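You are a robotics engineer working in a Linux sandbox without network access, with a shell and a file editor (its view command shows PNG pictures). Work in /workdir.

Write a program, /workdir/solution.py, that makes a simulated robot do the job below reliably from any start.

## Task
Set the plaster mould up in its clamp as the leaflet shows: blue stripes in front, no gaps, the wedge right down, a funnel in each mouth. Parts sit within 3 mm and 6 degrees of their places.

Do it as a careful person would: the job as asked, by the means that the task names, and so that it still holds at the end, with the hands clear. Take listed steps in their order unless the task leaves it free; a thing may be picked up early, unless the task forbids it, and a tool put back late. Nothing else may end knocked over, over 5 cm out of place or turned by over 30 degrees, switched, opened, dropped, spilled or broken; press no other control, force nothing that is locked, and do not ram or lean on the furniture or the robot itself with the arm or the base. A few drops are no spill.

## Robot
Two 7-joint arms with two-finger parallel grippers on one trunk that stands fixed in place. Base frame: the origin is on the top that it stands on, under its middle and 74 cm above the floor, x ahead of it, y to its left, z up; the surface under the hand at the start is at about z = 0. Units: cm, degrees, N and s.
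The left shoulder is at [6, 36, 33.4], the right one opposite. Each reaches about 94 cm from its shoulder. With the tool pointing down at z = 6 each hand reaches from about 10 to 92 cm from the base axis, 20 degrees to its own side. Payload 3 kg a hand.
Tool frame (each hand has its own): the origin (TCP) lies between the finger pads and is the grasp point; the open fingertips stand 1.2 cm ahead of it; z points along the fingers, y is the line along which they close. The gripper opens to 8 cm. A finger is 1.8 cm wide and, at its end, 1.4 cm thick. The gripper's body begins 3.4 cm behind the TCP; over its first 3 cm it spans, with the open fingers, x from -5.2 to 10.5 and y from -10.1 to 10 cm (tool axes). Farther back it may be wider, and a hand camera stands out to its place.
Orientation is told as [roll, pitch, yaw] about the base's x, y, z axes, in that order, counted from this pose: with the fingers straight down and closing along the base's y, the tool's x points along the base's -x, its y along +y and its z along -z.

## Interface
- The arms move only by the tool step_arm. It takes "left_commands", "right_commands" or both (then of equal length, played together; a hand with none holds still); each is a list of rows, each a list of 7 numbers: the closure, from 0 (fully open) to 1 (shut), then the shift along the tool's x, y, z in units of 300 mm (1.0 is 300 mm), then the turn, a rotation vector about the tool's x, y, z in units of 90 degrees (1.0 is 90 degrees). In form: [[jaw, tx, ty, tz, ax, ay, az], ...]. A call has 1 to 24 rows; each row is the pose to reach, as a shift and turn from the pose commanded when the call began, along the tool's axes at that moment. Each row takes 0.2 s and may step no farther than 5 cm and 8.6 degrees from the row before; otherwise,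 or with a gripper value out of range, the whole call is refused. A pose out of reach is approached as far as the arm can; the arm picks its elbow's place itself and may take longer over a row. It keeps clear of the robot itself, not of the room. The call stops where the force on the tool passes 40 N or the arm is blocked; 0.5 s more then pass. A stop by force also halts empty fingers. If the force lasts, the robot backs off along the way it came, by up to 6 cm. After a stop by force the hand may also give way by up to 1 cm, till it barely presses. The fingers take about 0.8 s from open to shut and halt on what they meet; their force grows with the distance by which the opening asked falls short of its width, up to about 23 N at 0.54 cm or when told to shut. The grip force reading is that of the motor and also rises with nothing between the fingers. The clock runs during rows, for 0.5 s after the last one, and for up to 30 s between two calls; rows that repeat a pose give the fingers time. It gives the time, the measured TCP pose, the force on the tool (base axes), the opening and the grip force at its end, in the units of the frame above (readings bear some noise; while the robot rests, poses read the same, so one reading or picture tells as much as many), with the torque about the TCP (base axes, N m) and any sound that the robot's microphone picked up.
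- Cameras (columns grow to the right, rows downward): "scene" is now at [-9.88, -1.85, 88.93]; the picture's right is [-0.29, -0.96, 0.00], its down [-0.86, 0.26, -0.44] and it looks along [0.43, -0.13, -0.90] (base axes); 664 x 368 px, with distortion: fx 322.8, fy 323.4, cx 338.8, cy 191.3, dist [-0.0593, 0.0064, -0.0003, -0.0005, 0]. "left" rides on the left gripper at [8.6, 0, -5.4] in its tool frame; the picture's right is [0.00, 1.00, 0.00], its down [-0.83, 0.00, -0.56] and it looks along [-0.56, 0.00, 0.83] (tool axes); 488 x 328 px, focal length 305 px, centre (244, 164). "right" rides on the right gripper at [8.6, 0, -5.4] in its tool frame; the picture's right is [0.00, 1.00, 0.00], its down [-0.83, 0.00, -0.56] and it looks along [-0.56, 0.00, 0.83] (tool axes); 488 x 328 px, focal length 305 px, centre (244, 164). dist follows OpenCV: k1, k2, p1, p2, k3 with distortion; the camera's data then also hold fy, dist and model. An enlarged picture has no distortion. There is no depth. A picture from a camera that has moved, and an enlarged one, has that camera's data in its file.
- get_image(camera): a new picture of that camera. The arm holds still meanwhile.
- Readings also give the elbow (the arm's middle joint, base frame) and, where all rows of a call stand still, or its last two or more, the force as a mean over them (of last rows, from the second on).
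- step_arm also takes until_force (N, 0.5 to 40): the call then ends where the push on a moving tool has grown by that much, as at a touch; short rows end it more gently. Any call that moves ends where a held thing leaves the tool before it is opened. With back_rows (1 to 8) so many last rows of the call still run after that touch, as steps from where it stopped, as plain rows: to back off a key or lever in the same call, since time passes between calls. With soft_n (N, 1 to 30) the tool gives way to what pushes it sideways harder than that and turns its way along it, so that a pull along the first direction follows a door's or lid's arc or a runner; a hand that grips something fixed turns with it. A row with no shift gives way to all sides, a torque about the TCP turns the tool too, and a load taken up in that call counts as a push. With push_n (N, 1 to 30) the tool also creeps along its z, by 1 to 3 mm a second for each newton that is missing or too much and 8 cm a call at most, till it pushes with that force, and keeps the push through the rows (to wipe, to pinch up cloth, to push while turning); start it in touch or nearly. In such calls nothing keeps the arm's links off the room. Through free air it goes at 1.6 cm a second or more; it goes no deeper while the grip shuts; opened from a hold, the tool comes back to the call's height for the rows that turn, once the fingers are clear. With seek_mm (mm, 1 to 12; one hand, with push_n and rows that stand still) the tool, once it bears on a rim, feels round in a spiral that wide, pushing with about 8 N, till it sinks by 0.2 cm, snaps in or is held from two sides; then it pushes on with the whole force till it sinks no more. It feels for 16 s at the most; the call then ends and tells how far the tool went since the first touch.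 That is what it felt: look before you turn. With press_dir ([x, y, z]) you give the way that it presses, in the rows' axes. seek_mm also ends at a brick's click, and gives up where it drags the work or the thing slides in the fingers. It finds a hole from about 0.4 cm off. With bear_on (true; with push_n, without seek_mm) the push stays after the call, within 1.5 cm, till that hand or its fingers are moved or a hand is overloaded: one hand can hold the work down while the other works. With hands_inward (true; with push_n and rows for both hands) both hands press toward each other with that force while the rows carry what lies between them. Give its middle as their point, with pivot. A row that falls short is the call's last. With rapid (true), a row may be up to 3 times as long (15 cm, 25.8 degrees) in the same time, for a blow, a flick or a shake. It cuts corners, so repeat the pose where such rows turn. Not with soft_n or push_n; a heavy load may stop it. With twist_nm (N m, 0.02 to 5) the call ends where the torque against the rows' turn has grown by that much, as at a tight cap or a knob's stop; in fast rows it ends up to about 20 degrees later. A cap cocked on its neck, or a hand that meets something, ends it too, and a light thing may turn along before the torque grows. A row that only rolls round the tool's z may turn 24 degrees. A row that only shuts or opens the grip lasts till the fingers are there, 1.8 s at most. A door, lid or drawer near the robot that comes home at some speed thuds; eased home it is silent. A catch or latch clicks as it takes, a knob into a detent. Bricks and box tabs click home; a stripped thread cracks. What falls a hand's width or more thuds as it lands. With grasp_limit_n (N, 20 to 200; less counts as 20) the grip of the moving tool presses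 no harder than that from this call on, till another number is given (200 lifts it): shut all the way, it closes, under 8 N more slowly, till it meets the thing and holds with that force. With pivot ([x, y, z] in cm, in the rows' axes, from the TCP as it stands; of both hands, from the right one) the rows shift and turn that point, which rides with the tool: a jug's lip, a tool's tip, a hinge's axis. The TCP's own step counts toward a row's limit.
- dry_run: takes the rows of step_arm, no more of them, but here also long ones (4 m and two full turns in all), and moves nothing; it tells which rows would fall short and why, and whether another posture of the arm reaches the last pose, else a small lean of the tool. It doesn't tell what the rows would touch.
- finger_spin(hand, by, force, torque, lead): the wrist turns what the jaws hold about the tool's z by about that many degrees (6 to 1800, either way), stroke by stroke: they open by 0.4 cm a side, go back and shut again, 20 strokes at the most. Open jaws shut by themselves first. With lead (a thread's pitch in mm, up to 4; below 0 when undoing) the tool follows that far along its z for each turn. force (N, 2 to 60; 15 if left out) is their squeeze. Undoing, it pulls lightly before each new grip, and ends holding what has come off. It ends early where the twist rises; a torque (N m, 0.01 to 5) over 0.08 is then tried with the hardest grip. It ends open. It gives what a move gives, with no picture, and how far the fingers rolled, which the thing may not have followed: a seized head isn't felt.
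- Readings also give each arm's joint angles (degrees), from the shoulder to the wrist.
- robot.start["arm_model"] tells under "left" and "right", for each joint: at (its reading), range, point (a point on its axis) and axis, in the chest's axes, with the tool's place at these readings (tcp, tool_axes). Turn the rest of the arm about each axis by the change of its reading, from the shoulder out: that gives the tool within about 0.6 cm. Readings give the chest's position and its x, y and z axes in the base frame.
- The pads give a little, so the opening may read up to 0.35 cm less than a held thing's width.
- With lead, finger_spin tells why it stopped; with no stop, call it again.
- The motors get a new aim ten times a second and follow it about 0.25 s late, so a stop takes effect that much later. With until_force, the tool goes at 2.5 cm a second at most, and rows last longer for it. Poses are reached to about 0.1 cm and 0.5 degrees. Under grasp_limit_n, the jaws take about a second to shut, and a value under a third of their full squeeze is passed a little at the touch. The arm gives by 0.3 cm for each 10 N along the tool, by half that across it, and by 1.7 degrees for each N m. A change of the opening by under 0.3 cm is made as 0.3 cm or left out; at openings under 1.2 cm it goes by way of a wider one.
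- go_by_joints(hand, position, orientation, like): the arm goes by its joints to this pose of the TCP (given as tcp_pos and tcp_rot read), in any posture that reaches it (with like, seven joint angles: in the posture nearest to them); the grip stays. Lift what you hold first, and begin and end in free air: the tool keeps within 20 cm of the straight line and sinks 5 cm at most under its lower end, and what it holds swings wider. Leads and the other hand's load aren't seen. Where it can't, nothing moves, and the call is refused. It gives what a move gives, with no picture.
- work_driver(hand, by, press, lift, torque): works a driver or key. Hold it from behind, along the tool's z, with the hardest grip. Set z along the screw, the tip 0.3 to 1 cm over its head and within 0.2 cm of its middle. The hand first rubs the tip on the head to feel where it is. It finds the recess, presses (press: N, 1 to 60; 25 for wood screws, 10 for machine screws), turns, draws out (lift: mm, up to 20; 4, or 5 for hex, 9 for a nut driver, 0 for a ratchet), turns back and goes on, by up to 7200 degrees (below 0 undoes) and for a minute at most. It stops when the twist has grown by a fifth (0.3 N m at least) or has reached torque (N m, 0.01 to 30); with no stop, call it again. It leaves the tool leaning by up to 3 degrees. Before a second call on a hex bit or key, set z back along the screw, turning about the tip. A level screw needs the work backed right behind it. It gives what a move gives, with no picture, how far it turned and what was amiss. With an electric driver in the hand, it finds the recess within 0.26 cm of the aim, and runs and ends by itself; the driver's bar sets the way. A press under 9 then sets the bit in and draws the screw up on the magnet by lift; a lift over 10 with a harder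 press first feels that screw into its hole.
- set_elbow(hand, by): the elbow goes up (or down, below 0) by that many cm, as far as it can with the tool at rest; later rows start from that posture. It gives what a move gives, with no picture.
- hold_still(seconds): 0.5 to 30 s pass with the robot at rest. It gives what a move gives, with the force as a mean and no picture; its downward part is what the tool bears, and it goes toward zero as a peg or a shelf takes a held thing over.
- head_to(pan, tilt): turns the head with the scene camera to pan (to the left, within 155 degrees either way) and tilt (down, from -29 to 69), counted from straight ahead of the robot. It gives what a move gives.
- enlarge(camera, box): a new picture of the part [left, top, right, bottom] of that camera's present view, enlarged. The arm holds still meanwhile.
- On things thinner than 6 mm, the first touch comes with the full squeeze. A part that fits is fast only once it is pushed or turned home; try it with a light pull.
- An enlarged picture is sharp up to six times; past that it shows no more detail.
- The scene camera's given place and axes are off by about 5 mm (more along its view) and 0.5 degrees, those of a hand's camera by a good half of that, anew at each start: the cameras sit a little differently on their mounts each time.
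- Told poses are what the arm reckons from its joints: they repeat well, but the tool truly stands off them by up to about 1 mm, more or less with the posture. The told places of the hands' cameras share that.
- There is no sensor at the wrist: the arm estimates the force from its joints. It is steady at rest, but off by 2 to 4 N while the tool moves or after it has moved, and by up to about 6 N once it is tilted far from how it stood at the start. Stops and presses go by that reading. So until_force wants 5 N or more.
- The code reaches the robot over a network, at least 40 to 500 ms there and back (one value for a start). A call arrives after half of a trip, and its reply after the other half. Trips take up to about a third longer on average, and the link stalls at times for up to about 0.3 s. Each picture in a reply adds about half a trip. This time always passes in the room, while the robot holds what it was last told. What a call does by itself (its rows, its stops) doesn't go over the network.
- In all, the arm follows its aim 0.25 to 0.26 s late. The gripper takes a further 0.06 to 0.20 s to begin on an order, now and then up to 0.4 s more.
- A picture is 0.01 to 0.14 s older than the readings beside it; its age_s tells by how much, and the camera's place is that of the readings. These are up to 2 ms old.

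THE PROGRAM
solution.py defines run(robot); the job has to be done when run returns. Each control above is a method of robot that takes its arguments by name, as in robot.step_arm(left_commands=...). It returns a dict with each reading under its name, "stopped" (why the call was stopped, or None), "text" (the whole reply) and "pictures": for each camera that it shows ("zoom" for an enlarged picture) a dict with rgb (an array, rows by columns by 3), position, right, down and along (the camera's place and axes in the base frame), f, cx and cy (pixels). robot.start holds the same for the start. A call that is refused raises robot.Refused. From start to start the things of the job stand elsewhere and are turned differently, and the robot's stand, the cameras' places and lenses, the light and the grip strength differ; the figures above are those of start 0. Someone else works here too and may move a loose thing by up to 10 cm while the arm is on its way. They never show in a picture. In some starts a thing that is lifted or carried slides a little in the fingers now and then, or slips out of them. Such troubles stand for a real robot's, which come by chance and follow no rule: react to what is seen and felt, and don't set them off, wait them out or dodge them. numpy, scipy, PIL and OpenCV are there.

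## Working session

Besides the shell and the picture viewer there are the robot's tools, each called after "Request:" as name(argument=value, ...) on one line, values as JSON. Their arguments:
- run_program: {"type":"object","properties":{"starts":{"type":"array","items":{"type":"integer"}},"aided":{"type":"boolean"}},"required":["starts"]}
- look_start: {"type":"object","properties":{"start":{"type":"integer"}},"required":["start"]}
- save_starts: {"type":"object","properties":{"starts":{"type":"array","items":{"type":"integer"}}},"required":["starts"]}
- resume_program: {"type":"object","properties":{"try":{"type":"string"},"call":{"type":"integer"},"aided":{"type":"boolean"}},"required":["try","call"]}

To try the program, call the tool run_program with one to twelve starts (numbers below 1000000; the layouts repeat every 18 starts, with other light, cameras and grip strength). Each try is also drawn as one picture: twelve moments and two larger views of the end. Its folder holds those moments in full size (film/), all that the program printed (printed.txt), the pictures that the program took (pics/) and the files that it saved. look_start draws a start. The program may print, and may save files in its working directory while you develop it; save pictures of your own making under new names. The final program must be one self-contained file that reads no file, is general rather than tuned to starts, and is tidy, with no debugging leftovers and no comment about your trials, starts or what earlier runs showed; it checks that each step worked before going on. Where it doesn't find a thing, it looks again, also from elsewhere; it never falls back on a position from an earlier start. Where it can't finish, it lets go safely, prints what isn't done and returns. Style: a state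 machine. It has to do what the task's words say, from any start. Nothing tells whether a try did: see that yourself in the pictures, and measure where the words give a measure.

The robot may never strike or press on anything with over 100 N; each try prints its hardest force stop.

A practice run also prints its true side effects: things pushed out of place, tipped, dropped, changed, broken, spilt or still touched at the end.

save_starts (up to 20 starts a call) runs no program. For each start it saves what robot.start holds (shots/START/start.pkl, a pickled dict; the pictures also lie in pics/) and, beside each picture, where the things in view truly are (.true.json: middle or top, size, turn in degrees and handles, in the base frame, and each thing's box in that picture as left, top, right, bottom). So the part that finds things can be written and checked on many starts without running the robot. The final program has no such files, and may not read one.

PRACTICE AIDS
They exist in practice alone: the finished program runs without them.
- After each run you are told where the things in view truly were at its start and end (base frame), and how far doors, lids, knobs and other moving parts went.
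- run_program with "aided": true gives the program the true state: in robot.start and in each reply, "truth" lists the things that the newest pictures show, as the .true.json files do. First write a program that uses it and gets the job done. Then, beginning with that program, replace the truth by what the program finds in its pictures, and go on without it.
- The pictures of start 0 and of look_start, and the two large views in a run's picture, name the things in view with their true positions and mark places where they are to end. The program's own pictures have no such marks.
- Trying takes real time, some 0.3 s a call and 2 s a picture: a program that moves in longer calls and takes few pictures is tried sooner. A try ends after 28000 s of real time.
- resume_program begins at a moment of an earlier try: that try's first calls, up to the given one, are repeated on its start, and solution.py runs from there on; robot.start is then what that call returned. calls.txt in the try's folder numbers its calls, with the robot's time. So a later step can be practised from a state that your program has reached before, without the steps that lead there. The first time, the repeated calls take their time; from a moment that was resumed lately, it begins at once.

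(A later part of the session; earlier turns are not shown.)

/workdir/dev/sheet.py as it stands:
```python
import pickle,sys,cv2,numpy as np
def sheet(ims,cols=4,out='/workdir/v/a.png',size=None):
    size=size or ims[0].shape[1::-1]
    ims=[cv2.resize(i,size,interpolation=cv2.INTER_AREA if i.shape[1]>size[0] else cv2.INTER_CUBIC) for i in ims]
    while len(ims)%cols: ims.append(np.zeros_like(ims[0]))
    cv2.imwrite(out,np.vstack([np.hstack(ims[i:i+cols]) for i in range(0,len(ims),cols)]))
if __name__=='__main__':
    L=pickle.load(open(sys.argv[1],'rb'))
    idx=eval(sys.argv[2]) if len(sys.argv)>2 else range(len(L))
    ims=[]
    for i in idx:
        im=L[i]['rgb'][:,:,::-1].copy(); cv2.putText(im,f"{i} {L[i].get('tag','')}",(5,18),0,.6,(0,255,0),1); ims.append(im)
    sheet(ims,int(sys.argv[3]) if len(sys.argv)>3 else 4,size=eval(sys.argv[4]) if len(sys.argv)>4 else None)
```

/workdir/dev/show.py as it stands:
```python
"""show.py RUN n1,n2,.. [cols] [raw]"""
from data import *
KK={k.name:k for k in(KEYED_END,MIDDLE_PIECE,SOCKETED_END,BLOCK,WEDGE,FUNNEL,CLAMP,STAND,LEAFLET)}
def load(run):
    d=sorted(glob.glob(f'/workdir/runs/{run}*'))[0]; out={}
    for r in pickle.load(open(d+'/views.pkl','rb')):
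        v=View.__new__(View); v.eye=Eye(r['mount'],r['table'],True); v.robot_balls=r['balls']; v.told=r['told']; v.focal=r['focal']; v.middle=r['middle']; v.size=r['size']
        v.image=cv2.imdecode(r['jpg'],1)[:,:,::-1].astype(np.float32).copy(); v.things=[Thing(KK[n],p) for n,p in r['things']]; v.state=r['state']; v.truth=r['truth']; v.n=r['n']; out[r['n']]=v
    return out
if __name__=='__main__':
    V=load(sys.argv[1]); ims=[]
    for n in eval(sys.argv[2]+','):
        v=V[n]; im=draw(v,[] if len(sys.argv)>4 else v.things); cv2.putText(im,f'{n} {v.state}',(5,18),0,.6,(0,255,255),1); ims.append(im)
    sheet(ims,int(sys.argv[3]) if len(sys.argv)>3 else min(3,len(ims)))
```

```bash
cd /workdir; cat src/40_vision.py src/30_shapes.py; cat dev/debug.py dev/lg.sh dev/scene.py dev/p1.py; ls runs | tail -30
```

```text
# ---------------------------------------------------------------- pictures and pose fitting

# Each paint as ranges of its tint, counted from the table's.
PAINTS = {
    "cream": ((-0.14, 0.08), (-0.42, -0.05), (-0.25, 0.0)),
    "paper": ((-0.12, 0.12), (-0.50, -0.14), (-0.30, -0.05)),
    "slate": ((-0.12, 0.14), (-0.80, -0.33), (-0.40, -0.15)),
    "wood": ((-0.50, -0.06), (0.04, 0.75), (-0.10, 0.22)),
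    "brown": ((-0.22, 0.22), (0.14, 1.30), (0.07, 0.70)),
    "red": ((0.30, 1.80), (0.25, 2.20), (0.30, 2.00)),
    "yellow": ((-2.60, -0.28), (0.22, 2.80), (-0.07, 0.45)),
}
LEVEL = (5.0, 5.0, 0.001, 0.01, 0.01, 45.0)
ABOUT_LEVEL = (5.0, 5.0, 0.3, 0.4, 0.4, 45.0)
NEARBY = (0.2, 0.2, 0.001, 0.01, 0.01, 1.0)
NUDGED = (0.2, 0.2, 0.1, 0.001, 0.001, 0.001)
UNTURNED = (5.0, 5.0, 0.001, 0.01, 0.01, 0.01)
FIXED = (0.001,) * 6
SLID_IN_JAWS = (0.03, 0.1, 1.0, 0.01, 0.01, 0.01)
TURNED_IN_JAWS = (1.0, 0.1, 1.0, 1.0, 15.0, 1.0)
ANY_WAY = (5.0, 5.0, 2.0, 15.0, 15.0, 45.0)
MOUNT_SPREAD = (0.3, 0.3, 0.4, 0.35, 0.35, 0.35)


def twisted(twist):
    return frame(twist[:3], rotation_matrix(twist[3:]))


def tint(rgb):
    """Logarithms of red and blue against green, of red against blue, and of red against green."""
    return np.log(rgb + 4.0) @ np.array([[1, 1, 1], [-2, 0, -1], [1, -1, 0]], np.float32)


@dataclass
class Eye:
    """What is learnt about one camera: how it truly sits on its mount, and the tint the table has for it."""
    mount: np.ndarray = field(default_factory=lambda: np.zeros(6))
    table: np.ndarray = None
    calibrated: bool = False


class View:
    """One picture without distortion, or several enlargements of the same sight pasted together."""

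    def __init__(self, eye, told, pictures, robot_balls):
        first = pictures[0]
        self.eye, self.told, self.robot_balls = eye, told, robot_balls
        self.focal = max(picture["f"] for picture in pictures)
        self.middle = np.array([first["cx"], first["cy"]]) * self.focal / first["f"]
        self.size = (np.array(first["rgb"].shape[1::-1]) * self.focal / first["f"]).astype(int)
        image = self.enlarged(first)
        for picture in pictures[1:]:
            tile = self.enlarged(picture)
            inside = cv2.erode((tile.min(2) > 0).astype(np.uint8), None, iterations=2)[..., None]
            x, y, width, height = cv2.boundingRect(inside)
            part, tile, inside = (array[y:y + height, x:x + width] for array in (image, tile, inside))
            gain = cv2.blur(part * inside + 1e-3, (61, 61)) / cv2.blur(tile * inside + 1e-3, (61, 61))
            np.copyto(part, tile * gain, where=inside > 0)
        self.image = cv2.GaussianBlur(image, (0, 0), 0.7)
        if eye.table is None:
            ground = np.stack(np.meshgrid(np.arange(10, 46), np.arange(-60, 61, 2), [0.0]), -1).reshape(-1, 3)
            eye.table = np.median(tint(self.colours(self.project(ground[self.sees(ground, ())]))), axis=0)

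    def enlarged(self, picture):
        scale = self.focal / picture["f"]
        corner = self.middle - scale * np.array([picture["cx"], picture["cy"]]) + (scale - 1) / 2
        return cv2.warpAffine(picture["rgb"].astype(np.float32) + 0.5, np.c_[scale * np.eye(2), corner], tuple(self.size))

    @property
    def pose(self):
        return self.told @ twisted(self.eye.mount)

    def project(self, points):
        local = apply(inverse(self.pose), points)
        return self.middle + self.focal * local[..., :2] / np.maximum(local[..., 2:], 0.01)

    def shows(self, points, margin=4):
        pixels = self.project(points)
        return ((pixels > margin) & (pixels < self.size - margin)).all(-1)

    def footprint(self, area, level):
        """The bounds of that part of an area on a level which lies in the picture, or None."""
        places = np.stack(np.meshgrid(*(np.linspace(low, high, 40) for low, high in area), [level]), -1).reshape(-1, 3)
        shown = places[self.shows(places), :2]
        return bounds(shown) if len(shown) else None

    def colours(self, pixels):
        if pixels.size == 0:
            return np.zeros((*pixels.shape[:-1], 3))
        grid = (pixels - 0.5).astype(np.float32).reshape(len(pixels), -1, 2)
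        found = cv2.remap(self.image, grid, None, cv2.INTER_LINEAR, borderMode=cv2.BORDER_REPLICATE)
        return found.reshape(*pixels.shape[:-1], 3)

    def painted(self, colours, paint):
        shade = tint(colours) - self.eye.table
        low, high = np.transpose(PAINTS[paint])
        return ((shade > low) & (shade < high)).all(-1)

    def sees(self, points, cover):
        """Which points lie in the picture with neither the robot nor the given things in front of them."""
        eye = self.pose[:3, 3]
        rays, balls = points - eye, self.robot_balls[:, :3] - eye
        nearest = np.clip(rays @ balls.T / (rays * rays).sum(1, keepdims=True), 0, 1)[..., None] * rays[:, None]
        seen = self.shows(points) & (np.linalg.norm(nearest - balls, axis=2) > self.robot_balls[:, 3]).all(1)
        for thing in cover:
            if seen.any():
                back = inverse(thing.pose)
                seen[seen] = ~thing.kind.shape.hides(apply(back, points[seen]), apply(back, eye))
        return seen

    def outline(self, thing, cover):
        """Indices of the thing's edge points that should show as edges."""
        shape = thing.kind.shape
        sight = unit(apply(inverse(thing.pose), self.pose[:3, 3]) - shape.points)
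        facing = np.einsum("nij,nj->ni", shape.normals, sight)
        rim = facing.prod(1) < 0
        chosen = np.flatnonzero(rim | (shape.sharp & (facing.min(1) > 0.12)))
        return chosen[self.sees(apply(thing.pose, shape.points[chosen]), [thing, *cover])]

    def find_edges(self, points, tangents, reach):
        """For each edge point: where the nearest clear edge lies within reach (cm), its normal and its contrast."""
        pixels = self.project(points)
        along = unit(self.project(points + 0.01 * tangents) - pixels)
        across = along[:, ::-1] * (-1, 1)
        span = max(2.0, reach * self.focal / np.linalg.norm(points.mean(0) - self.pose[:3, 3]))
        offsets = np.arange(-np.ceil(span) - 1.5, np.ceil(span) + 1.6, 0.5)
        line = pixels[:, None] + offsets[:, None] * across[:, None]
        profile = sum(self.colours(line + side * along[:, None]) for side in (-2, 0, 2)) / 3
        slope = np.linalg.norm(profile[:, 4:] - profile[:, :-4], axis=2) / np.sqrt(profile[:, 2:-2].mean(2) / 100 + 0.1)
        before, here, after, offsets = slope[:, :-2], slope[:, 1:-1], slope[:, 2:], offsets[3:-3]
        merit = ((here > before) & (here >= after)) * np.minimum(here, 30) * np.exp(-1.4 * (offsets / span) ** 2)
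        best = np.arange(len(points)), merit.argmax(1)
        fine = 0.25 * (before - after)[best] / np.minimum((before - 2 * here + after)[best], -1e-6)
        return pixels + (offsets[best[1]] + fine)[:, None] * across, across, here[best] * (merit[best] > 0), span


def alignment(things, views, cover, spread, reaches, axes=np.eye(3), eye=None):
    """The motion that lays the edges of a rigid group of things on those of the pictures.

    spread tells how freely the group may shift and turn along the axes; a given eye has its mount fitted as well.
    """
    middle, twist = frame(things[0].centre, axes), np.zeros(6)
    stiffness = np.r_[spread, MOUNT_SPREAD if eye else np.full(6, 1e-6)] ** -2.0

    def motion():
        return middle @ twisted(twist) @ inverse(middle)

    for reach in reaches:
        group, matches = [Thing(thing.kind, motion() @ thing.pose) for thing in things], []
        for view, (thing, now) in itertools.product(views, zip(things, group)):
            chosen = view.outline(now, [*cover, *(other for other in group if other is not now)])
            if len(chosen):
                points, tangents = now.kind.shape.points[chosen], now.kind.shape.tangents[chosen]
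                found = view.find_edges(apply(now.pose, points), tangents @ now.pose[:3, :3].T, reach)
                matches.append((view, apply(thing.pose, points), *found))
        for _ in range(3):
            now, normal = motion(), np.diag(stiffness)
            pull = stiffness * np.r_[twist, eye.mount if eye else np.zeros(6)]
            for view, unmoved, pixels, across, contrast, span in matches:
                points = apply(now, unmoved)
                local = apply(inverse(view.pose), points)
                misses = ((view.project(points) - pixels) * across).sum(1)
                slope = np.c_[across, -(across * local[:, :2]).sum(1) / local[:, 2]] * view.focal / local[:, 2:]
                in_axes = slope @ view.pose[:3, :3].T @ axes
                jacobian = np.c_[in_axes, np.radians(np.cross((points - (now @ middle)[:3, 3]) @ axes, in_axes)),
                                 -slope, -np.radians(np.cross(local, slope))]
                weights = np.clip((contrast - 6) / 20, 0, 1) / (1 + (misses / max(0.6, span / 4)) ** 2) / 2
                normal += jacobian.T @ (weights[:, None] * jacobian)
                pull += jacobian.T @ (weights * misses)
            step = np.linalg.solve(normal, -pull)
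            twist = twist + step[:6]
            if eye:
                eye.mount = eye.mount + step[6:]
    return motion()


def fit(thing, views, cover, spread=LEVEL, reaches=(0.8, 0.5, 0.3, 0.15), **options):
    return Thing(thing.kind, alignment([thing], views, cover, spread, reaches, **options) @ thing.pose)


def edges_found(thing, view, chosen, slack=0.08):
    """For each chosen edge point of the thing, from 0 to 1, whether the picture has an edge there."""
    if not len(chosen):
        return np.zeros(0)
    points = apply(thing.pose, thing.kind.shape.points[chosen])
    pixels, _, contrast, span = view.find_edges(points, thing.kind.shape.tangents[chosen] @ thing.pose[:3, :3].T, 2 * slack)
    return np.clip((contrast - 5) / 8, 0, 1) * (np.linalg.norm(pixels - view.project(points), axis=1) < max(1.2, span / 2))


def evidence(thing, view, cover):
    """How well the thing's edges and paint agree with the picture, and the share of it that should be in sight."""
    shape, eye = thing.kind.shape, apply(inverse(thing.pose), view.pose[:3, 3])
    facing = (shape.skin_normals * unit(eye - shape.skin)).sum(1)
    front = (facing > 0.15) & ~shape.hides(shape.skin, eye)
    skin, weights = apply(thing.pose, shape.skin[front]), facing[front]
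    seen, found = view.sees(skin, cover), edges_found(thing, view, view.outline(thing, cover))
    if len(found) < 8 or not seen.any():
        return 0.0, 0.0
    painted = np.average(view.painted(view.colours(view.project(skin[seen])), thing.kind.colour), weights=weights[seen])
    return found.mean() * min(1.0, painted / 0.7), np.average(seen, weights=weights)


def agreement(thing, views, cover, enough=0.5):
    """How well the pictures show the thing at its place or very near it, from 0 to 1."""
    views = [view for view in views if view.shows(apply(thing.pose, thing.kind.shape.skin[::10])).any()]
    rated = [evidence(fit(thing, [view], cover, NEARBY, (0.4, 0.2)), view, cover) for view in views]
    in_sight = sum(share for _, share in rated)
    return sum(score * share for score, share in rated) / max(in_sight, (enough * in_sight) ** 0.5, 1e-6)


def stripe_shows(thing, view, cover):
    """1 if a mould piece's blue stripe is where it should be, -1 if it is not, 0 if that place is out of sight."""
    stripe = apply(thing.pose, [(x, -WIDTH / 2, STRIPE) for x in np.linspace(-1, 1, 7)])
    stripe = stripe[view.sees(stripe, cover) & (unit(stripe - view.pose[:3, 3]) @ thing.pose[:3, 1] > 0.25)]
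    if len(stripe) < 3:
        return 0
    across = np.array([-1.0, -0.12, 0, 0.12, 1.0])[:, None] * thing.pose[:3, 2]
    warmth = tint(view.colours(view.project(stripe[:, None] + across)))[..., 1]
    return 1 if np.median(warmth[:, [0, 4]].min(1) - warmth[:, 1:4].min(1)) > 0.3 else -1


def identify(thing, views, cover):
    """The lookalike of the thing that the pictures show, and by how many cm of edges and stripe it beats the next."""
    def support(guess, view):
        guess = fit(guess, [view], cover, NEARBY, (0.3, 0.15))
        found = edges_found(guess, view, view.outline(guess, cover), slack=0.06)
        return 0.3 * (2 * found - 1).sum() + (4 * stripe_shows(guess, view, cover) if guess.kind in MOULD_KINDS else 0)

    guesses = [fit(guess, views, cover, ANY_WAY, (0.3, 0.15)) for guess in lookalikes(thing)]
    supports = np.array([sum(support(guess, view) for view in views) for guess in guesses])
    return guesses[supports.argmax()], supports.max() - np.sort(np.r_[supports, -np.inf])[-2]
# ---------------------------------------------------------------- shapes

def brick(x0, x1, y0, y1, z0, z1):
    return np.array(list(itertools.product((x0, x1), (y0, y1), (z0, z1))), float)


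def prism(profile, half_width):
    return np.array([(x, y, z) for x, z in profile for y in (-half_width, half_width)], float)


def arc(radius, z, x=0.0, start=0, end=360):
    a = np.radians(np.arange(start, end + 1, 15))
    return np.stack([x + radius * np.cos(a), radius * np.sin(a), np.full(len(a), z)], 1)


def lathe(*profile):
    return np.vstack([arc(radius, z)[:-1] for radius, z in profile])


def bounds(points):
    return np.stack([points.min(0), points.max(0)], 1)


class Shape:
    """A body of convex solids as a camera sees it: points along its edges and points on its skin."""

    def __init__(self, solids, lines=(), hollow=lambda points: np.zeros(len(points), bool), spacing=0.3):
        hulls = [ConvexHull(solid) for solid in solids]
        self.planes = [np.unique(hull.equations.round(5), axis=0) for hull in hulls]
        self.corners = np.vstack(solids)
        self.centre = bounds(self.corners).mean(1)
        self.radius = np.linalg.norm(self.corners - self.centre, axis=1).max()
        edges = self.sample([edge for hull in hulls for edge in self.edges_of(hull)], spacing)
        points, normals = edges[:, 0], edges[:, 2:]
        first, second = (self.contains(points + 0.05 * unit(normals[:, i] - normals[:, 1 - i])) for i in (0, 1))
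        outside = self.contains(points + 0.05 * unit(normals.sum(1)))
        drawn = [(a, b, normal, normal) for line, normal in lines for a, b in zip(line, line[1:])]
        marks = self.sample(drawn, spacing)
        edges = np.concatenate([edges[~(outside | first | second | hollow(points))], marks])
        self.points, self.tangents, self.normals = edges[:, 0], edges[:, 1], edges[:, 2:]
        self.drawn = np.arange(len(edges)) >= len(edges) - len(marks)
        self.sharp = self.drawn | ((self.normals[:, 0] * self.normals[:, 1]).sum(1) < 0.85)
        skin, facing = self.scatter(hulls)
        keep = ~self.contains(skin + 0.02 * facing) & ~hollow(skin)
        self.skin, self.skin_normals = skin[keep], facing[keep]

    @staticmethod
    def edges_of(hull):
        for i, neighbours in enumerate(hull.neighbors):
            for j in neighbours[neighbours > i]:
                if hull.equations[i, :3] @ hull.equations[j, :3] < 0.9999:
                    a, b = hull.points[np.intersect1d(hull.simplices[i], hull.simplices[j])]
                    yield a, b, hull.equations[i, :3], hull.equations[j, :3]

    @staticmethod
    def sample(edges, spacing):
        rows = []
        for a, b, *normals in edges:
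            count = max(1, round(np.linalg.norm(b - a) / spacing))
            rows += [(a + (b - a) * (i + 0.5) / count, unit(b - a), *normals) for i in range(count)]
        return np.array(rows).reshape(-1, 4, 3)

    @staticmethod
    def scatter(hulls, count=600):
        triangles = np.concatenate([hull.points[hull.simplices] for hull in hulls])
        normals = np.concatenate([hull.equations[:, :3] for hull in hulls])
        areas = np.linalg.norm(np.cross(triangles[:, 1] - triangles[:, 0], triangles[:, 2] - triangles[:, 0]), axis=1)
        dice = np.random.default_rng(0)
        chosen = dice.choice(len(areas), count, p=areas / areas.sum())
        return np.einsum("ni,nij->nj", dice.dirichlet([1.5] * 3, count), triangles[chosen]), normals[chosen]

    def contains(self, points):
        return np.any([(points @ p[:, :3].T + p[:, 3]).max(1) < 1e-3 for p in self.planes], axis=0)

    def hides(self, points, eye):
        """Whether the body lies between each point and the eye."""
        rays = eye - points
        near = np.linalg.norm(np.cross(self.centre - points, unit(rays)), axis=1) < self.radius
        hidden = np.zeros(len(points), bool)
        for planes in self.planes if near.any() else ():
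            height = points[near] @ planes[:, :3].T + planes[:, 3] + 0.02
            slope = rays[near] @ planes[:, :3].T + 1e-9
            enters = np.where(slope < 0, -height / slope, 0).max(1, initial=0)
            hidden[near] |= enters < np.where(slope > 0, -height / slope, 1).min(1, initial=1)
        return hidden
import time as _t, pickle as _p, traceback as _tb
np.set_printoptions(precision=2,suppress=True,linewidth=200)
_F=open('log.txt','w'); _N=[0,0]; _J=[None]; _VIEWS=[]; _TR=[None]
def L(*a): print(*a,file=_F,flush=True)
_print=print
def print(*a,**k):
    if 'file' in k: return _print(*a,**k)
    _print('!!',*a,file=_F,flush=True); _T.append((len(_J[0].bench.done),' '.join(map(str,a)).replace('Trouble: ','').replace('the ','')[:70]))
    if len(_T)>4 and len(set(_T[-5:]))==1 and 'slid' not in _T[-1][1]: raise RuntimeError('loop')
_T=[]
_call=Rig.call
def call(self,c,**a):
    _N[0]+=1
    try: r=_call(self,c,**a)
    except Trouble as e: L('  REFUSED',_N[0],e,{k:np.round(v,1).tolist() if k!='hand' else v for k,v in a.items() if 'commands' not in k},[h.angles.tolist() for h in self.hands]); raise
    if r.get('truth'): _TR[0]=r['truth']
    if c in('step_arm','go_by_joints'):
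        h=a.get('hand') or ('left' if 'left_commands' in a else 'right'); o={k:v for k,v in a.items() if k in('until_force','push_n','soft_n')}
        d='' if c!='step_arm' else np.array(a[h+'_commands'][-1][1:4])*30
        dq=np.abs(np.array(a['like'])-r[h+'_joint angles']).max().round() if 'like' in a else ''
        L(f"  #{_N[0]} t{r['clock']:.0f} {c[:4]} {h[0]} {d}{dq} {o or ''} p{r[h+'_tcp_pos']} r{r[h+'_tcp_rot']} F{r[h+'_force']} w{r[h+'_gripper_width']} {r['stopped'] or ''}", r['text'][:300].replace('\n','|') if r['stopped'] and _N[1]<0 else '')
    return r
Rig.call=call
_look=Hand.look
def look(self):
    v=_look(self); v.n=_N[0]; _VIEWS.append(v); v.truth=_TR[0]; L(f"  #{_N[0]} look F{self.reading('force')} p{self.reading('tcp_pos')}"); return v
Hand.look=look
def rel(t):
    b=_J[0].bench; T=inverse(b.clamp.pose)@t.pose
    return f"{t.kind.name[:6]}{T[:3,3]}{Rotation.from_matrix(T[:3,:3]).as_euler('xyz',degrees=True).round(1)}"
def vs_truth(t):
    c=[x for x in _TR[0] or [] if np.linalg.norm(t.centre-x['centre'])<3]
    if not c: return ''
    x=min(c,key=lambda x:np.linalg.norm(t.centre-x['centre'])); e=t.centre+(0.15*t.pose[:3,0] if t.kind in(KEYED_END,MIDDLE_PIECE) else 0)-x['centre']
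    return f" ERR{e} dyaw{(heading(t.pose)-x['yaw']+180)%360-180:.1f} {x['name'][:6]} tilt{x['tilt']}"
def _wrap(name):
    f=getattr(Job,name)
    def g(self,*a):
        _J[0]=self; t0=_t.time()
        if name not in('check_hold','calibrate'): L(f'== {name} #{_N[0]}')
        g0=self.move.grasp if self.move else None; c0=self.bench.clamp.pose if self.bench.clamp else None
        was=a[0].eye.calibrated if name=='calibrate' else False
        try: r=f(self,*a)
        finally:
            if name=='check_hold': m=self.move; d=inverse(m.grasp)@g0; L('   hold d',d[:3,3],rotation_vector(d[:3,:3]).round(1),vs_truth(m.thing))
            for v in _VIEWS:
                if not hasattr(v,'things'): v.things=[(t.kind.name,t.pose) for t in self.bench.things()[3:]]; v.state=name; v.mount=v.eye.mount
        m=self.move
        if name=='calibrate' and not was: L('  mount',a[0].side,a[0].eye.mount,'clamp',self.bench.clamp.pose[:3,3],round(heading(self.bench.clamp.pose),2))
        if name=='survey':
            for t in self.bench.props+self.bench.loose: L('  ',rel(t))
        if name in('choose','replan') and m: L(f"  {_t.time()-t0:.0f}s step{STEPS.index(self.step)} {m.hand.side} {rel(m.thing)} final={m.final} cost{m.cost:.1f} grasp{m.grasp[:3,3]} z{m.grasp[:3,2]} x{m.grasp[:3,0]}")
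        if name in('examine','approach'): L('  ',rel(m.thing),vs_truth(m.thing))
        if name in('lower','verify'): L('   clamp',self.bench.clamp.pose[:3,3],round(heading(self.bench.clamp.pose),2))
        return r
    setattr(Job,name,g)
for _n in 'survey choose examine approach shove grip carry put_aside lower slide release press verify tick_off inspect recover replan finish give_up check_hold calibrate'.split(): _wrap(_n)
def _logged(name,fmt):
    f=globals()[name]
    def g(*a,**k):
        r=f(*a,**k); s=fmt(a,r)
        if s: L('   ',name,s)
        return r
    globals()[name]=g
import sys as _s
_logged('calibrate_on',lambda a,r:f'{r[1]:.2f} n{len(a[2])}')
_logged('identify',lambda a,r:f'{r[0].kind.name} margin {r[1]:.1f}')
_logged('agreement',lambda a,r:f'{a[0].kind.name} {r:.2f}' if _s._getframe(2).f_code.co_name in('examine','approach','verify','calibrate','sound') else '')
_logged('in_place',lambda a,r:f'{rel(a[0])} {mismatch(*a[:2]):.2f} {r} {vs_truth(a[0])}')
_run=run
def run(robot):
    t0=_t.time()
    try: _run(robot)
    except Exception: _print(_tb.format_exc()[-500:] if 'loop' not in _tb.format_exc()[-20:] else 'LOOP')
    finally:
        _p.dump([dict(n=v.n,jpg=cv2.imencode('.jpg',v.image[:,:,::-1].clip(0,255).astype('uint8'),[1,95])[1],told=v.told,focal=v.focal,middle=v.middle,size=v.size,balls=v.robot_balls,mount=getattr(v,'mount',v.eye.mount),table=v.eye.table,things=getattr(v,'things',[]),state=getattr(v,'state',''),truth=v.truth) for v in _VIEWS],open('views.pkl','wb'))
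        j=_J[0]; _print(f'calls {_N[0]} done {len(j.bench.done)} troubles {j.troubles} moves {j.moves} real {_t.time()-t0:.0f}s',*(f'|{k[0]}:{k[1]}x{n}' for k,n in Counter(_T).items()))
#!/bin/bash
# lg.sh RUN from-pattern [to-pattern]
f=/workdir/runs/$1/log.txt
grep -v ' look F\|identify' $f | awk -v a="$2" -v b="${3:-ZZZZ}" '$0~a{s=1} s&&$0~b{exit} s' | awk '/== survey/{s=1;print} /== choose/{s=0} !s||/^!!/' | sed "s/{'until_force': \([0-9]*\)}/uf\1/; s/stopped in row.*/STOP/; s/, /,/g; s/  */ /g" | cut -c1-140
from p1 import *
from show import load
def scene(run,n,ndone):
    V=load(run); n=min(V,key=lambda k:abs(k-n)); th=V[n].things; rig=FR(); B=Bench(rig); B.clamp=th[0]; B.surveyed=True; B.done=STEPS[:ndone]
    B.props=[t for t in th if t.kind in(LEAFLET,STAND)]; B.loose=[t for t in th[1+ndone:] if t.kind not in(LEAFLET,STAND)]
    return rig,B,V
from data import *
from d4 import SC,KK
class FH:
    def __init__(s,rig,side): s.rig,s.side,s.chain,s.angles=rig,side,CH[side],ASIDE
    def shuns(s,p): return False
    @property
    def pose(s): return s.chain.tool_pose(s.angles)
    @property
    def other(s): return next(h for h in s.rig.hands if h is not s)
class FR:
    def __init__(s): s.hands=[FH(s,h) for h in HANDS]
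def bench(k):
    th=[Thing(KK[n],p) for n,p in SC[k][0]]; rig=FR(); B=Bench(rig); B.clamp=th[0]; B.surveyed=True
    B.props=[t for t in th if t.kind in(LEAFLET,STAND)]
    B.loose=[x for x in map(truth_thing,SC[k][1]) if x and x.kind not in(LEAFLET,STAND)]+[t for t in th if t.kind is FUNNEL and t.pose[2,2]<.9]
    return rig,B
def lean(T): return np.degrees(np.arccos(-T[2,2].clip(-1,1)))
def one(k):
    rig,B=bench(k); line=f'{k:2d} '; t0=time.time()
    for st in STEPS:
        for n in range(4):
            c=[t for t in B.loose if t.kind is st.kind]; ly=[t for t in c if t.pose[2,2]<.9]
            res=B.plan(rig.hands,ly or c,st)
            if not res: line+=f'{st.kind.name[:2]}--NONE{c[0].centre.round().astype(int)} '; t=c[0]; break
            t=res.thing; h=res.hand
            if distance(res.goal,B.placed(st).pose)<7.1 and t.kind is st.kind:
                if res.cost>5 or n: line+=f'{st.kind.name[:2]}{h.side[0].upper()}{res.cost:.1f}/{lean(t.pose@res.grasp):.0f} '
                break
            line+=f'[{t.kind.name[:2]}{h.side[0].upper()}{res.cost:.1f}/{lean(t.pose@res.grasp):.0f} {t.centre[:2].round().astype(int)}->{res.goal[:2,3].round().astype(int)}]'; t.pose=res.goal
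        B.loose.remove(t if t.kind is st.kind else c[0]); B.done.append(st)
    return line+f'{time.time()-t0:.0f}s'
if __name__=='__main__':
    from multiprocessing import Pool
    with Pool(2) as p:
        for r in p.imap(one,eval(sys.argv[1]) if len(sys.argv)>1 else sorted(SC)): print(r,flush=True)
010_start25
010_start26
010_start27
010_start29
010_start31
010_start32
010_start34
011_start10
012_start10
013_start10
013_start3
013_start7
014_start7
015_start7
016_start10
017_start1
017_start13
017_start3
017_start7
018_start1
018_start12
018_start14
018_start16
018_start2
018_start4
018_start5
018_start6
018_start7
018_start8
019_start16
```

View /workdir/start0/pics/000_scene.png

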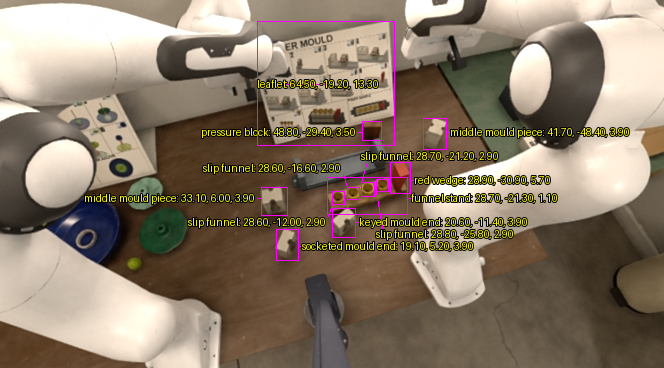

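```bash
cd /workdir; ls runs/018_start16 runs/018_start16/film; cat src/10_geometry.py | head -60; cat dev/data.py; cat dev/show2.py
```

```text
runs/018_start16:
calls.txt
film
film.png
log.txt
pics
printed.txt
solution.py
views.pkl

runs/018_start16/film:
00_0s.png
01_30s.png
02_103s.png
03_138s.png
04_174s.png
05_222s.png
06_320s.png
07_399s.png
08_496s.png
09_620s.png
10_859s.png
11_955s.png
import itertools
from collections import Counter
from contextlib import suppress
from dataclasses import dataclass, field, replace

import cv2
import numpy as np
from scipy.optimize import least_squares
from scipy.spatial import ConvexHull
from scipy.spatial.transform import Rotation

EX, EY, EZ = np.eye(3)
HANDS = ("left", "right")
TOOL_DOWN = np.diag([-1.0, 1.0, -1.0])


# ---------------------------------------------------------------- geometry (cm, degrees)

def unit(v):
    v = np.asarray(v, float)
    return v / np.maximum(np.linalg.norm(v, axis=-1, keepdims=True), 1e-12)


def turn(axis, degrees):
    """Rotation matrix about a unit axis, or a stack of them for an array of angles."""
    a = np.radians(np.asarray(degrees, float))[..., None, None]
    k = np.cross(np.eye(3), axis)
    return np.eye(3) + np.sin(a) * k + (1 - np.cos(a)) * (k @ k)


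def rotation_vector(matrix):
    return Rotation.from_matrix(matrix).as_rotvec(degrees=True)


def rotation_matrix(vector):
    return Rotation.from_rotvec(vector, degrees=True).as_matrix()


def frame(position=(0, 0, 0), rotation=np.eye(3)):
    position, rotation = np.asarray(position, float), np.asarray(rotation, float)
    out = np.zeros(np.broadcast_shapes(position.shape[:-1], rotation.shape[:-2]) + (4, 4))
    out[..., :3, :3], out[..., :3, 3], out[..., 3, 3] = rotation, position, 1
    return out


def frame_of_axes(position, axes):
    return frame(position, Rotation.from_matrix(np.transpose(axes)).as_matrix())


def inverse(pose):
    back = np.swapaxes(pose[..., :3, :3], -1, -2)
    return frame(-(back @ pose[..., :3, 3:])[..., 0], back)


def apply(pose, points):
    return np.asarray(points, float) @ np.swapaxes(pose[..., :3, :3], -1, -2) + (
        pose[:3, 3] if pose.ndim == 2 else pose[..., None, :3, 3])


def shifted(pose, shift):
import sys,glob,pickle,time; sys.path.insert(0,'/workdir/dev')
from k import *
from sheet import sheet
np.set_printoptions(precision=2,suppress=True,linewidth=170)
KN={'keyed mould end':KEYED_END,'middle mould piece':MIDDLE_PIECE,'socketed mould end':SOCKETED_END,'pressure block':BLOCK,'red wedge':WEDGE,'slip funnel':FUNNEL,'funnel stand':STAND,'leaflet':LEAFLET}
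def truth_thing(t):
    k=KN.get(t['name'])
    if k is None: return None
    R=turn(EZ,t['yaw']); c=k.shape.centre.copy()
    if k in(KEYED_END,MIDDLE_PIECE): c[0]+=.15
    if k is LEAFLET: c=np.array([0,9.65,13.25])
    if t['tilt']>5:
        if k is WEDGE: R=R@turn(EY,t['tilt'])
        else: return None
    return Thing(k,frame(np.array(t['centre'])-R@c,R))
def truths(L):
    d={}
    for p in L:
        for t in p['truth'] or []:
            if not any(n==t['name'] and np.linalg.norm(np.subtract(c,t['centre']))<1 for n,c in d): d[(t['name'],tuple(t['centre']))]=t
    return list(d.values())
D0=pickle.load(open('/workdir/shots/10/start.pkl','rb'))
CH={h:Chain(D0['arm_model'][h],frame(D0['chest position'],np.transpose(D0['chest axes']))) for h in HANDS}
def balls_of(p):
    r=p['read'];out=[]
    for h in HANDS:
        T=frame(r[h+'_tcp_pos'],Rotation.from_euler('xyz',r[h+'_tcp_rot'],degrees=True).as_matrix()@TOOL_DOWN)
        out+=[finger_balls(T,r[h+'_gripper_width']),arm_balls(CH[h],np.array(r[h+'_joint angles']))]
    return np.vstack(out)
def survey(f):
    L=pickle.load(open(f,'rb')); eyes={h:Eye() for h in('scene',)+HANDS}
    told=lambda p:frame_of_axes(p['position'],[p['right'],p['down'],p['along']])
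    return [View(eyes['scene'],told(L[0]),L[:10],balls_of(L[0]))]+[View(eyes[p['cam']],told(p),[p],balls_of(p)) for p in L[10:]],truths(L)
SURVEYS=sorted(glob.glob('/workdir/runs/009_*/log.pkl')+glob.glob('/workdir/runs/010_*/log.pkl'))
def draw(view,things,scale=1,labels=None,crop=None):
    im=cv2.resize(view.image[:,:,::-1].clip(0,255).astype('uint8'),None,fx=scale,fy=scale,interpolation=cv2.INTER_CUBIC)
    for i,t in enumerate(things):
        ch=view.outline(t,[o for o in things if o is not t]); ok=edges_found(t,view,ch)
        for u,o in zip(view.project(apply(t.pose,t.kind.shape.points[ch])),ok):
            cv2.circle(im,tuple(int(v) for v in (u*scale-.5)*8),7,(0,255,0) if o>.5 else (255,0,255),-1,cv2.LINE_AA,3)
        if labels and view.shows(t.centre): cv2.putText(im,labels[i],tuple(int(v) for v in view.project(t.centre)*scale),0,.5,(255,255,0),1,cv2.LINE_AA)
    if crop is not None:
        u=(view.project(np.array(crop,float))*scale).astype(int); a=u.min(0).clip(0); b=u.max(0); im=im[a[1]:b[1],a[0]:b[0]]
    return im

FIX=[Thing(MAST,frame())]+[Thing(ARM_BASE,frame((*CH[h].shoulder[:2],0))) for h in HANDS]
def start_of(f): return int(f.split('start')[1].split('/')[0])

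PARTS=[KEYED_END]*2+[MIDDLE_PIECE]*3+[BLOCK,WEDGE]+[FUNNEL]*4
import json
def shot_truth(s):
    d={}
    for c in('scene','left','right'):
        for t in json.load(open(f'/workdir/shots/{s}/pics/000_{c}.true.json'))['things']: d[(t['name'],tuple(t['centre']))]=t
    return list(d.values())
"""show2.py cols RUN:n1,n2 RUN:n ... [raw]"""
from show import *
ims=[]; raw=sys.argv[-1]=='raw'
for a in sys.argv[2:len(sys.argv)-raw]:
    run,ns=a.split(':'); V=load(run+'/' if False else run)
    for n in eval(ns+','):
        n=min(V,key=lambda k:abs(k-n)); v=V[n]; im=draw(v,[] if raw else v.things); cv2.putText(im,f'{run[4:]} {n} {v.state}',(5,18),0,.6,(0,255,255),1); ims.append(im)
sheet(ims,int(sys.argv[1]))
```

```bash
cd /workdir; for r in 016_start10 017_start3 017_start13 018_start1 018_start2 018_start5 018_start6 018_start7 018_start8 018_start16; do echo "--- $r"; grep -n 'step6 \|in_place wedge' runs/$r/log.txt | tail -3 | cut -c1-190; done
```

```text
--- 016_start10
413:  1s step6 left wedge[ 19.9  -13.88   0.4 ][-0.2 -0.1 13.9] final=True cost0.9 grasp[1.31 0.   8.4 ] z[ 0.  0. -1.] x[-1.  0.  0.]
460:    in_place wedge[20.85 -0.01  1.1 ][-0.4 -1.1 -0.4] 0.29 True  ERR[ 0.02 -0.06  0.05] dyaw-0.4 red we tilt0
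713:    in_place wedge[20.61  0.08  1.16][ 0.2 -0.   0.3] 0.11 True  ERR[ 0.03 -0.01 -0.03] dyaw-0.7 red we tilt0
--- 017_start3
419:  0s step6 left wedge[ 20.57 -12.05   0.47][-0.2 -0.2 -0.2] final=True cost0.9 grasp[1.31 0.   8.4 ] z[ 0.  0. -1.] x[-1.  0.  0.]
466:    in_place wedge[20.85 -0.18  1.08][-0.3 -1.  -0.3] 0.35 True  ERR[ 0.08 -0.06  0.07] dyaw-0.2 red we tilt0
705:    in_place wedge[20.67 -0.09  1.17][ 0.1 -0.3 -1.5] 0.19 True  ERR[ 0.04 -0.07  0.05] dyaw-0.4 red we tilt0
--- 017_start13
748:  1s step6 left wedge[-20.79 -18.78   1.53][ 0.4 82.7 87.7] final=True cost6.7 grasp[0.27 0.   9.3 ] z[ 0.5   0.   -0.87] x[-0.87  0.   -0.5 ]
799:    in_place wedge[20.86 -0.07  1.07][-0.3 -1.1 -0.3] 0.31 True  ERR[ 0.05 -0.12  0.01] dyaw-0.3 red we tilt0
1033:    in_place wedge[20.64  0.01  1.05][-0.4 -0.1 -0.4] 0.18 True  ERR[ 0.07 -0.08 -0.05] dyaw-0.5 red we tilt0
--- 018_start1
514:  4s step6 right wedge[-20.34   7.65   1.54][ -2.6  82.5 -92.8] final=True cost11.7 grasp[ 0.28  0.   10.1 ] z[ 0.87  0.   -0.5 ] x[ 0.5  -0.    0.87]
561:    in_place wedge[21.09 -0.04  1.54][-1.2 -0.8  1. ] 0.67 False  ERR[-0.23 -0.21  0.46] dyaw0.9 red we tilt0
572:    in_place wedge[20.72  0.2   1.16][-0.3  0.   0.6] 0.34 True  ERR[-0.07  0.09  0.07] dyaw0.5 red we tilt0
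--- 018_start2
449:  1s step6 left wedge[22.73 -9.42  0.43][ 0.2 -0.  20.9] final=True cost0.5 grasp[1.31 0.   8.4 ] z[ 0.  0. -1.] x[-1.  0.  0.]
496:    in_place wedge[20.87 -0.16  1.11][-0.1 -1.2  0. ] 0.32 True  ERR[-0.   -0.11  0.09] dyaw-0.0 red we tilt0
742:    in_place wedge[20.66 -0.05  1.16][-0.1 -0.2 -0.4] 0.10 True  ERR[-0.   -0.05  0.02] dyaw-0.5 red we tilt0
--- 018_start5
429:    in_place wedge[34.49 -4.63  1.5 ][   0.8   82.8 -130.7] 20.78 False  ERR[ 0.01 -0.07  0.05] dyaw1.4 red we tilt83
432:  1s step6 left wedge[34.49 -4.63  1.5 ][   0.8   82.8 -130.7] final=True cost11.4 grasp[0.26 0.   8.4 ] z[ 0.64  0.   -0.77] x[-0.77  0.   -0.64]
483:    in_place wedge[20.5   0.07  1.45][1.6 1.1 0.2] 0.39 True  ERR[0.33 0.06 0.31] dyaw0.3 red we tilt0
--- 018_start6
561:    in_place wedge[-25.59   6.78   1.58][ 3.7 82.7  3. ] 48.08 False  ERR[ 0.1  -0.02  0.03] dyaw3.2 red we tilt83
564:  1s step6 left wedge[-25.59   6.78   1.58][ 3.7 82.7  3. ] final=True cost8.8 grasp[ 0.28  0.   10.1 ] z[ 0.64  0.   -0.77] x[-0.77  0.   -0.64]
615:    in_place wedge[20.71  0.19  1.18][-0.2 -0.3 -0.9] 0.24 True  ERR[ 0.06 -0.06  0.1 ] dyaw-0.6 red we tilt0
--- 018_start7
565:    in_place wedge[34.17 -8.59  0.46][-0.1  0.1  2.8] 16.17 False  ERR[-0.02 -0.01  0.07] dyaw-0.3 red we tilt0
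568:  2s step6 left wedge[34.17 -8.59  0.46][-0.1  0.1  2.8] final=True cost1.1 grasp[1.31 0.   8.4 ] z[ 0.09  0.   -1.  ] x[-1.    0.   -0.09]
614:    in_place wedge[20.69 -0.01  1.15][-0.2 -0.2  0.1] 0.11 True  ERR[-0.08 -0.    0.14] dyaw0.0 red we tilt0
--- 018_start8
583:  1s step6 left wedge[-23.82  10.28   1.48][ -1.2  82.8 -46.4] final=True cost10.3 grasp[0.27 0.   9.3 ] z[ 0.71  0.   -0.71] x[-0.71  0.   -0.71]
638:    in_place wedge[20.7   0.21  1.15][-0.2 -0.3 -0.1] 0.25 True  ERR[-0.04  0.01  0.02] dyaw0.1 red we tilt0
916:    in_place wedge[20.64  0.2   1.2 ][-0.1 -0.2 -0.8] 0.23 True  ERR[-0.03  0.11  0.06] dyaw-0.6 red we tilt0
--- 018_start16
602:    in_place wedge[-20.28  11.84   1.5 ][  8.2  82.4 -81.8] 47.46 False  ERR[-0.01 -0.1  -0.04] dyaw8.1 red we tilt83
605:  1s step6 right wedge[-20.28  11.84   1.5 ][  8.2  82.4 -81.8] final=True cost11.6 grasp[0.27 0.   9.3 ] z[ 0.64  0.   -0.77] x[-0.77  0.   -0.64]
661:    in_place wedge[21.05  0.85  2.61][ 2.7 -5.1  0.7] 1.91 False 
```

```bash
cd /workdir; dev/lg.sh 018_start2 'step6 .*final=True' 'step7' | tail -42
```

```text
 #314 t548 step l [0 0 0] p[30.58,-8.34,17.95] r[0.2,0.0,-69.2] F[2.9,1.7,0.4] w6.04 
 #315 t549 step l [ 0.01 -0.01 -0.01] uf8 p[30.58,-8.34,17.95] r[0.2,0.0,-69.2] F[2.8,1.6,0.5] w6.04 
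 agreement wedge 1.00
 #318 t554 step l [-0. -0.06 8.99] uf8 p[30.52,-8.38,9.01] r[0.2,0.0,-69.2] F[2.1,1.1,0.9] w6.04 
 agreement wedge 1.00
 #321 t557 step l [-0.09 0.03 0.03] uf8 p[30.64,-8.47,8.99] r[0.2,0.0,-69.2] F[1.0,0.1,-0.4] w6.04 
 wedge[22.84 -9.42 0.43][ 0.2 -0. 20.9] ERR[ 0.02 -0.05 0.06] dyaw-0.1 red we tilt0
== grip #321
 #322 t559 step l [0 0 0] p[30.63,-8.46,8.98] r[0.2,0.0,-69.2] F[0.8,0.0,-0.3] w4.39 
 #323 t560 step l [ 0. 0.01 -2.5 ] uf15 p[30.59,-8.4,11.49] r[0.2,0.0,-69.2] F[0.4,2.0,-0.6] w4.39 
 #324 t562 step l [ 0. 0.02 -6.5 ] p[30.58,-8.46,17.97] r[0.2,0.0,-69.2] F[0.2,0.7,-1.6] w4.39 
== carry #324
 hold d [ 0.04 0. -0.04] [ 0. -0. -0.] ERR[ 0.11 -0.13 0.07] dyaw-0.2 red we tilt0
 #327 t565 go_b l 0.0 p[36.73,-0.6,46.78] r[-0.3,0.0,-89.9] F[0.8,1.1,-0.5] w4.39 
 #328 t567 go_b l 4.0 p[39.52,-6.38,22.43] r[-0.1,-0.2,-90.2] F[1.3,-0.4,-1.4] w4.39 
== lower #328
 hold d [ 0.01 0. -0.02] [ 0. -0. 0.] ERR[ 0.02 -0.05 0.17] dyaw-0.2 red we tilt1
 #331 t570 step l [-0.88 -0. 0. ] uf8 p[39.56,-7.27,22.41] r[0.2,0.2,-90.1] F[0.8,1.0,-1.5] w4.39 
 #332 t572 step l [ 0.16 -0.06 2.53] uf8 p[39.53,-7.08,19.9] r[0.2,0.2,-90.1] F[1.6,0.5,-1.7] w4.39 
 hold d [-0. 0. -0.] [ 0. -0. -0.] ERR[ 0.05 -0.04 0.13] dyaw-0.1 red we tilt0
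 #335 t574 step l [0.01 0.02 0. ] uf8 p[39.54,-7.05,19.83] r[-0.3,-0.4,-90.1] F[0.7,1.3,-1.7] w4.39 
 #336 t577 step l [0.43 0.04 6.63] uf8 p[39.5,-6.7,13.29] r[0.1,0.1,-90.1] F[0.6,0.8,-1.6] w4.39 
 hold d [ 0.04 0.01 -0. ] [0. 0. 0.] ERR[ 0.02 -0.02 0.12] dyaw-0.1 red we tilt0
 #339 t580 step l [-0.02 0.04 -0. ] uf8 p[39.5,-6.7,13.27] r[0.1,0.2,-90.1] F[0.6,0.8,-1.5] w4.39 
 #340 t584 step l [0.14 0.03 2.91] uf8 p[39.57,-6.61,10.32] r[-0.3,-0.3,-90.1] F[1.7,1.5,-0.6] w4.39 
 clamp [39.59 15.59 0.12] -90.09
== release #340
 #341 t585 step l [0 0 0] p[39.57,-6.62,10.32] r[-0.3,-0.3,-90.1] F[1.5,0.8,0.3] w6.0 
 #342 t587 step l [-0.05 -0.05 -9. ] p[39.56,-6.59,19.38] r[-0.3,-0.3,-90.1] F[1.7,1.3,-1.0] w6.0 
== press #342
 #343 t589 go_b l 4.0 p[39.56,-6.46,21.89] r[0.1,-0.2,-90.1] F[0.9,-0.5,-0.8] w6.0 
 #344 t590 step l [0 0 0] p[39.57,-6.46,21.87] r[0.1,-0.1,-90.1] F[0.9,-0.5,-0.7] w0.0 
 #345 t594 step l [ 0.03 -0.03 6.45] uf8 p[39.49,-6.41,15.43] r[0.1,-0.1,-90.1] F[-0.1,0.8,0.5] w0.0 
 #346 t599 step l [-0.02 0.06 4.01] uf28 p[39.57,-6.47,12.86] r[0.0,0.2,-89.8] F[0.1,0.4,-0.1] w0.0 STOP
 #347 t601 step l [ 0.06 -0.01 -9.06] p[39.55,-6.41,21.86] r[0.0,0.2,-89.7] F[1.4,0.9,-0.1] w0.0 
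 #348 t603 step l [0 0 0] p[39.55,-6.42,21.84] r[0.0,0.2,-89.8] F[1.4,1.1,-0.2] w7.96 
== verify #348
 in_place wedge[20.87 -0.16 1.11][-0.1 -1.2 0. ] 0.32 True ERR[-0. -0.11 0.09] dyaw-0.0 red we tilt0
 agreement wedge 0.98
 clamp [39.58 15.57 0.14] -90.09
== tick_off #350
== choose #350
```

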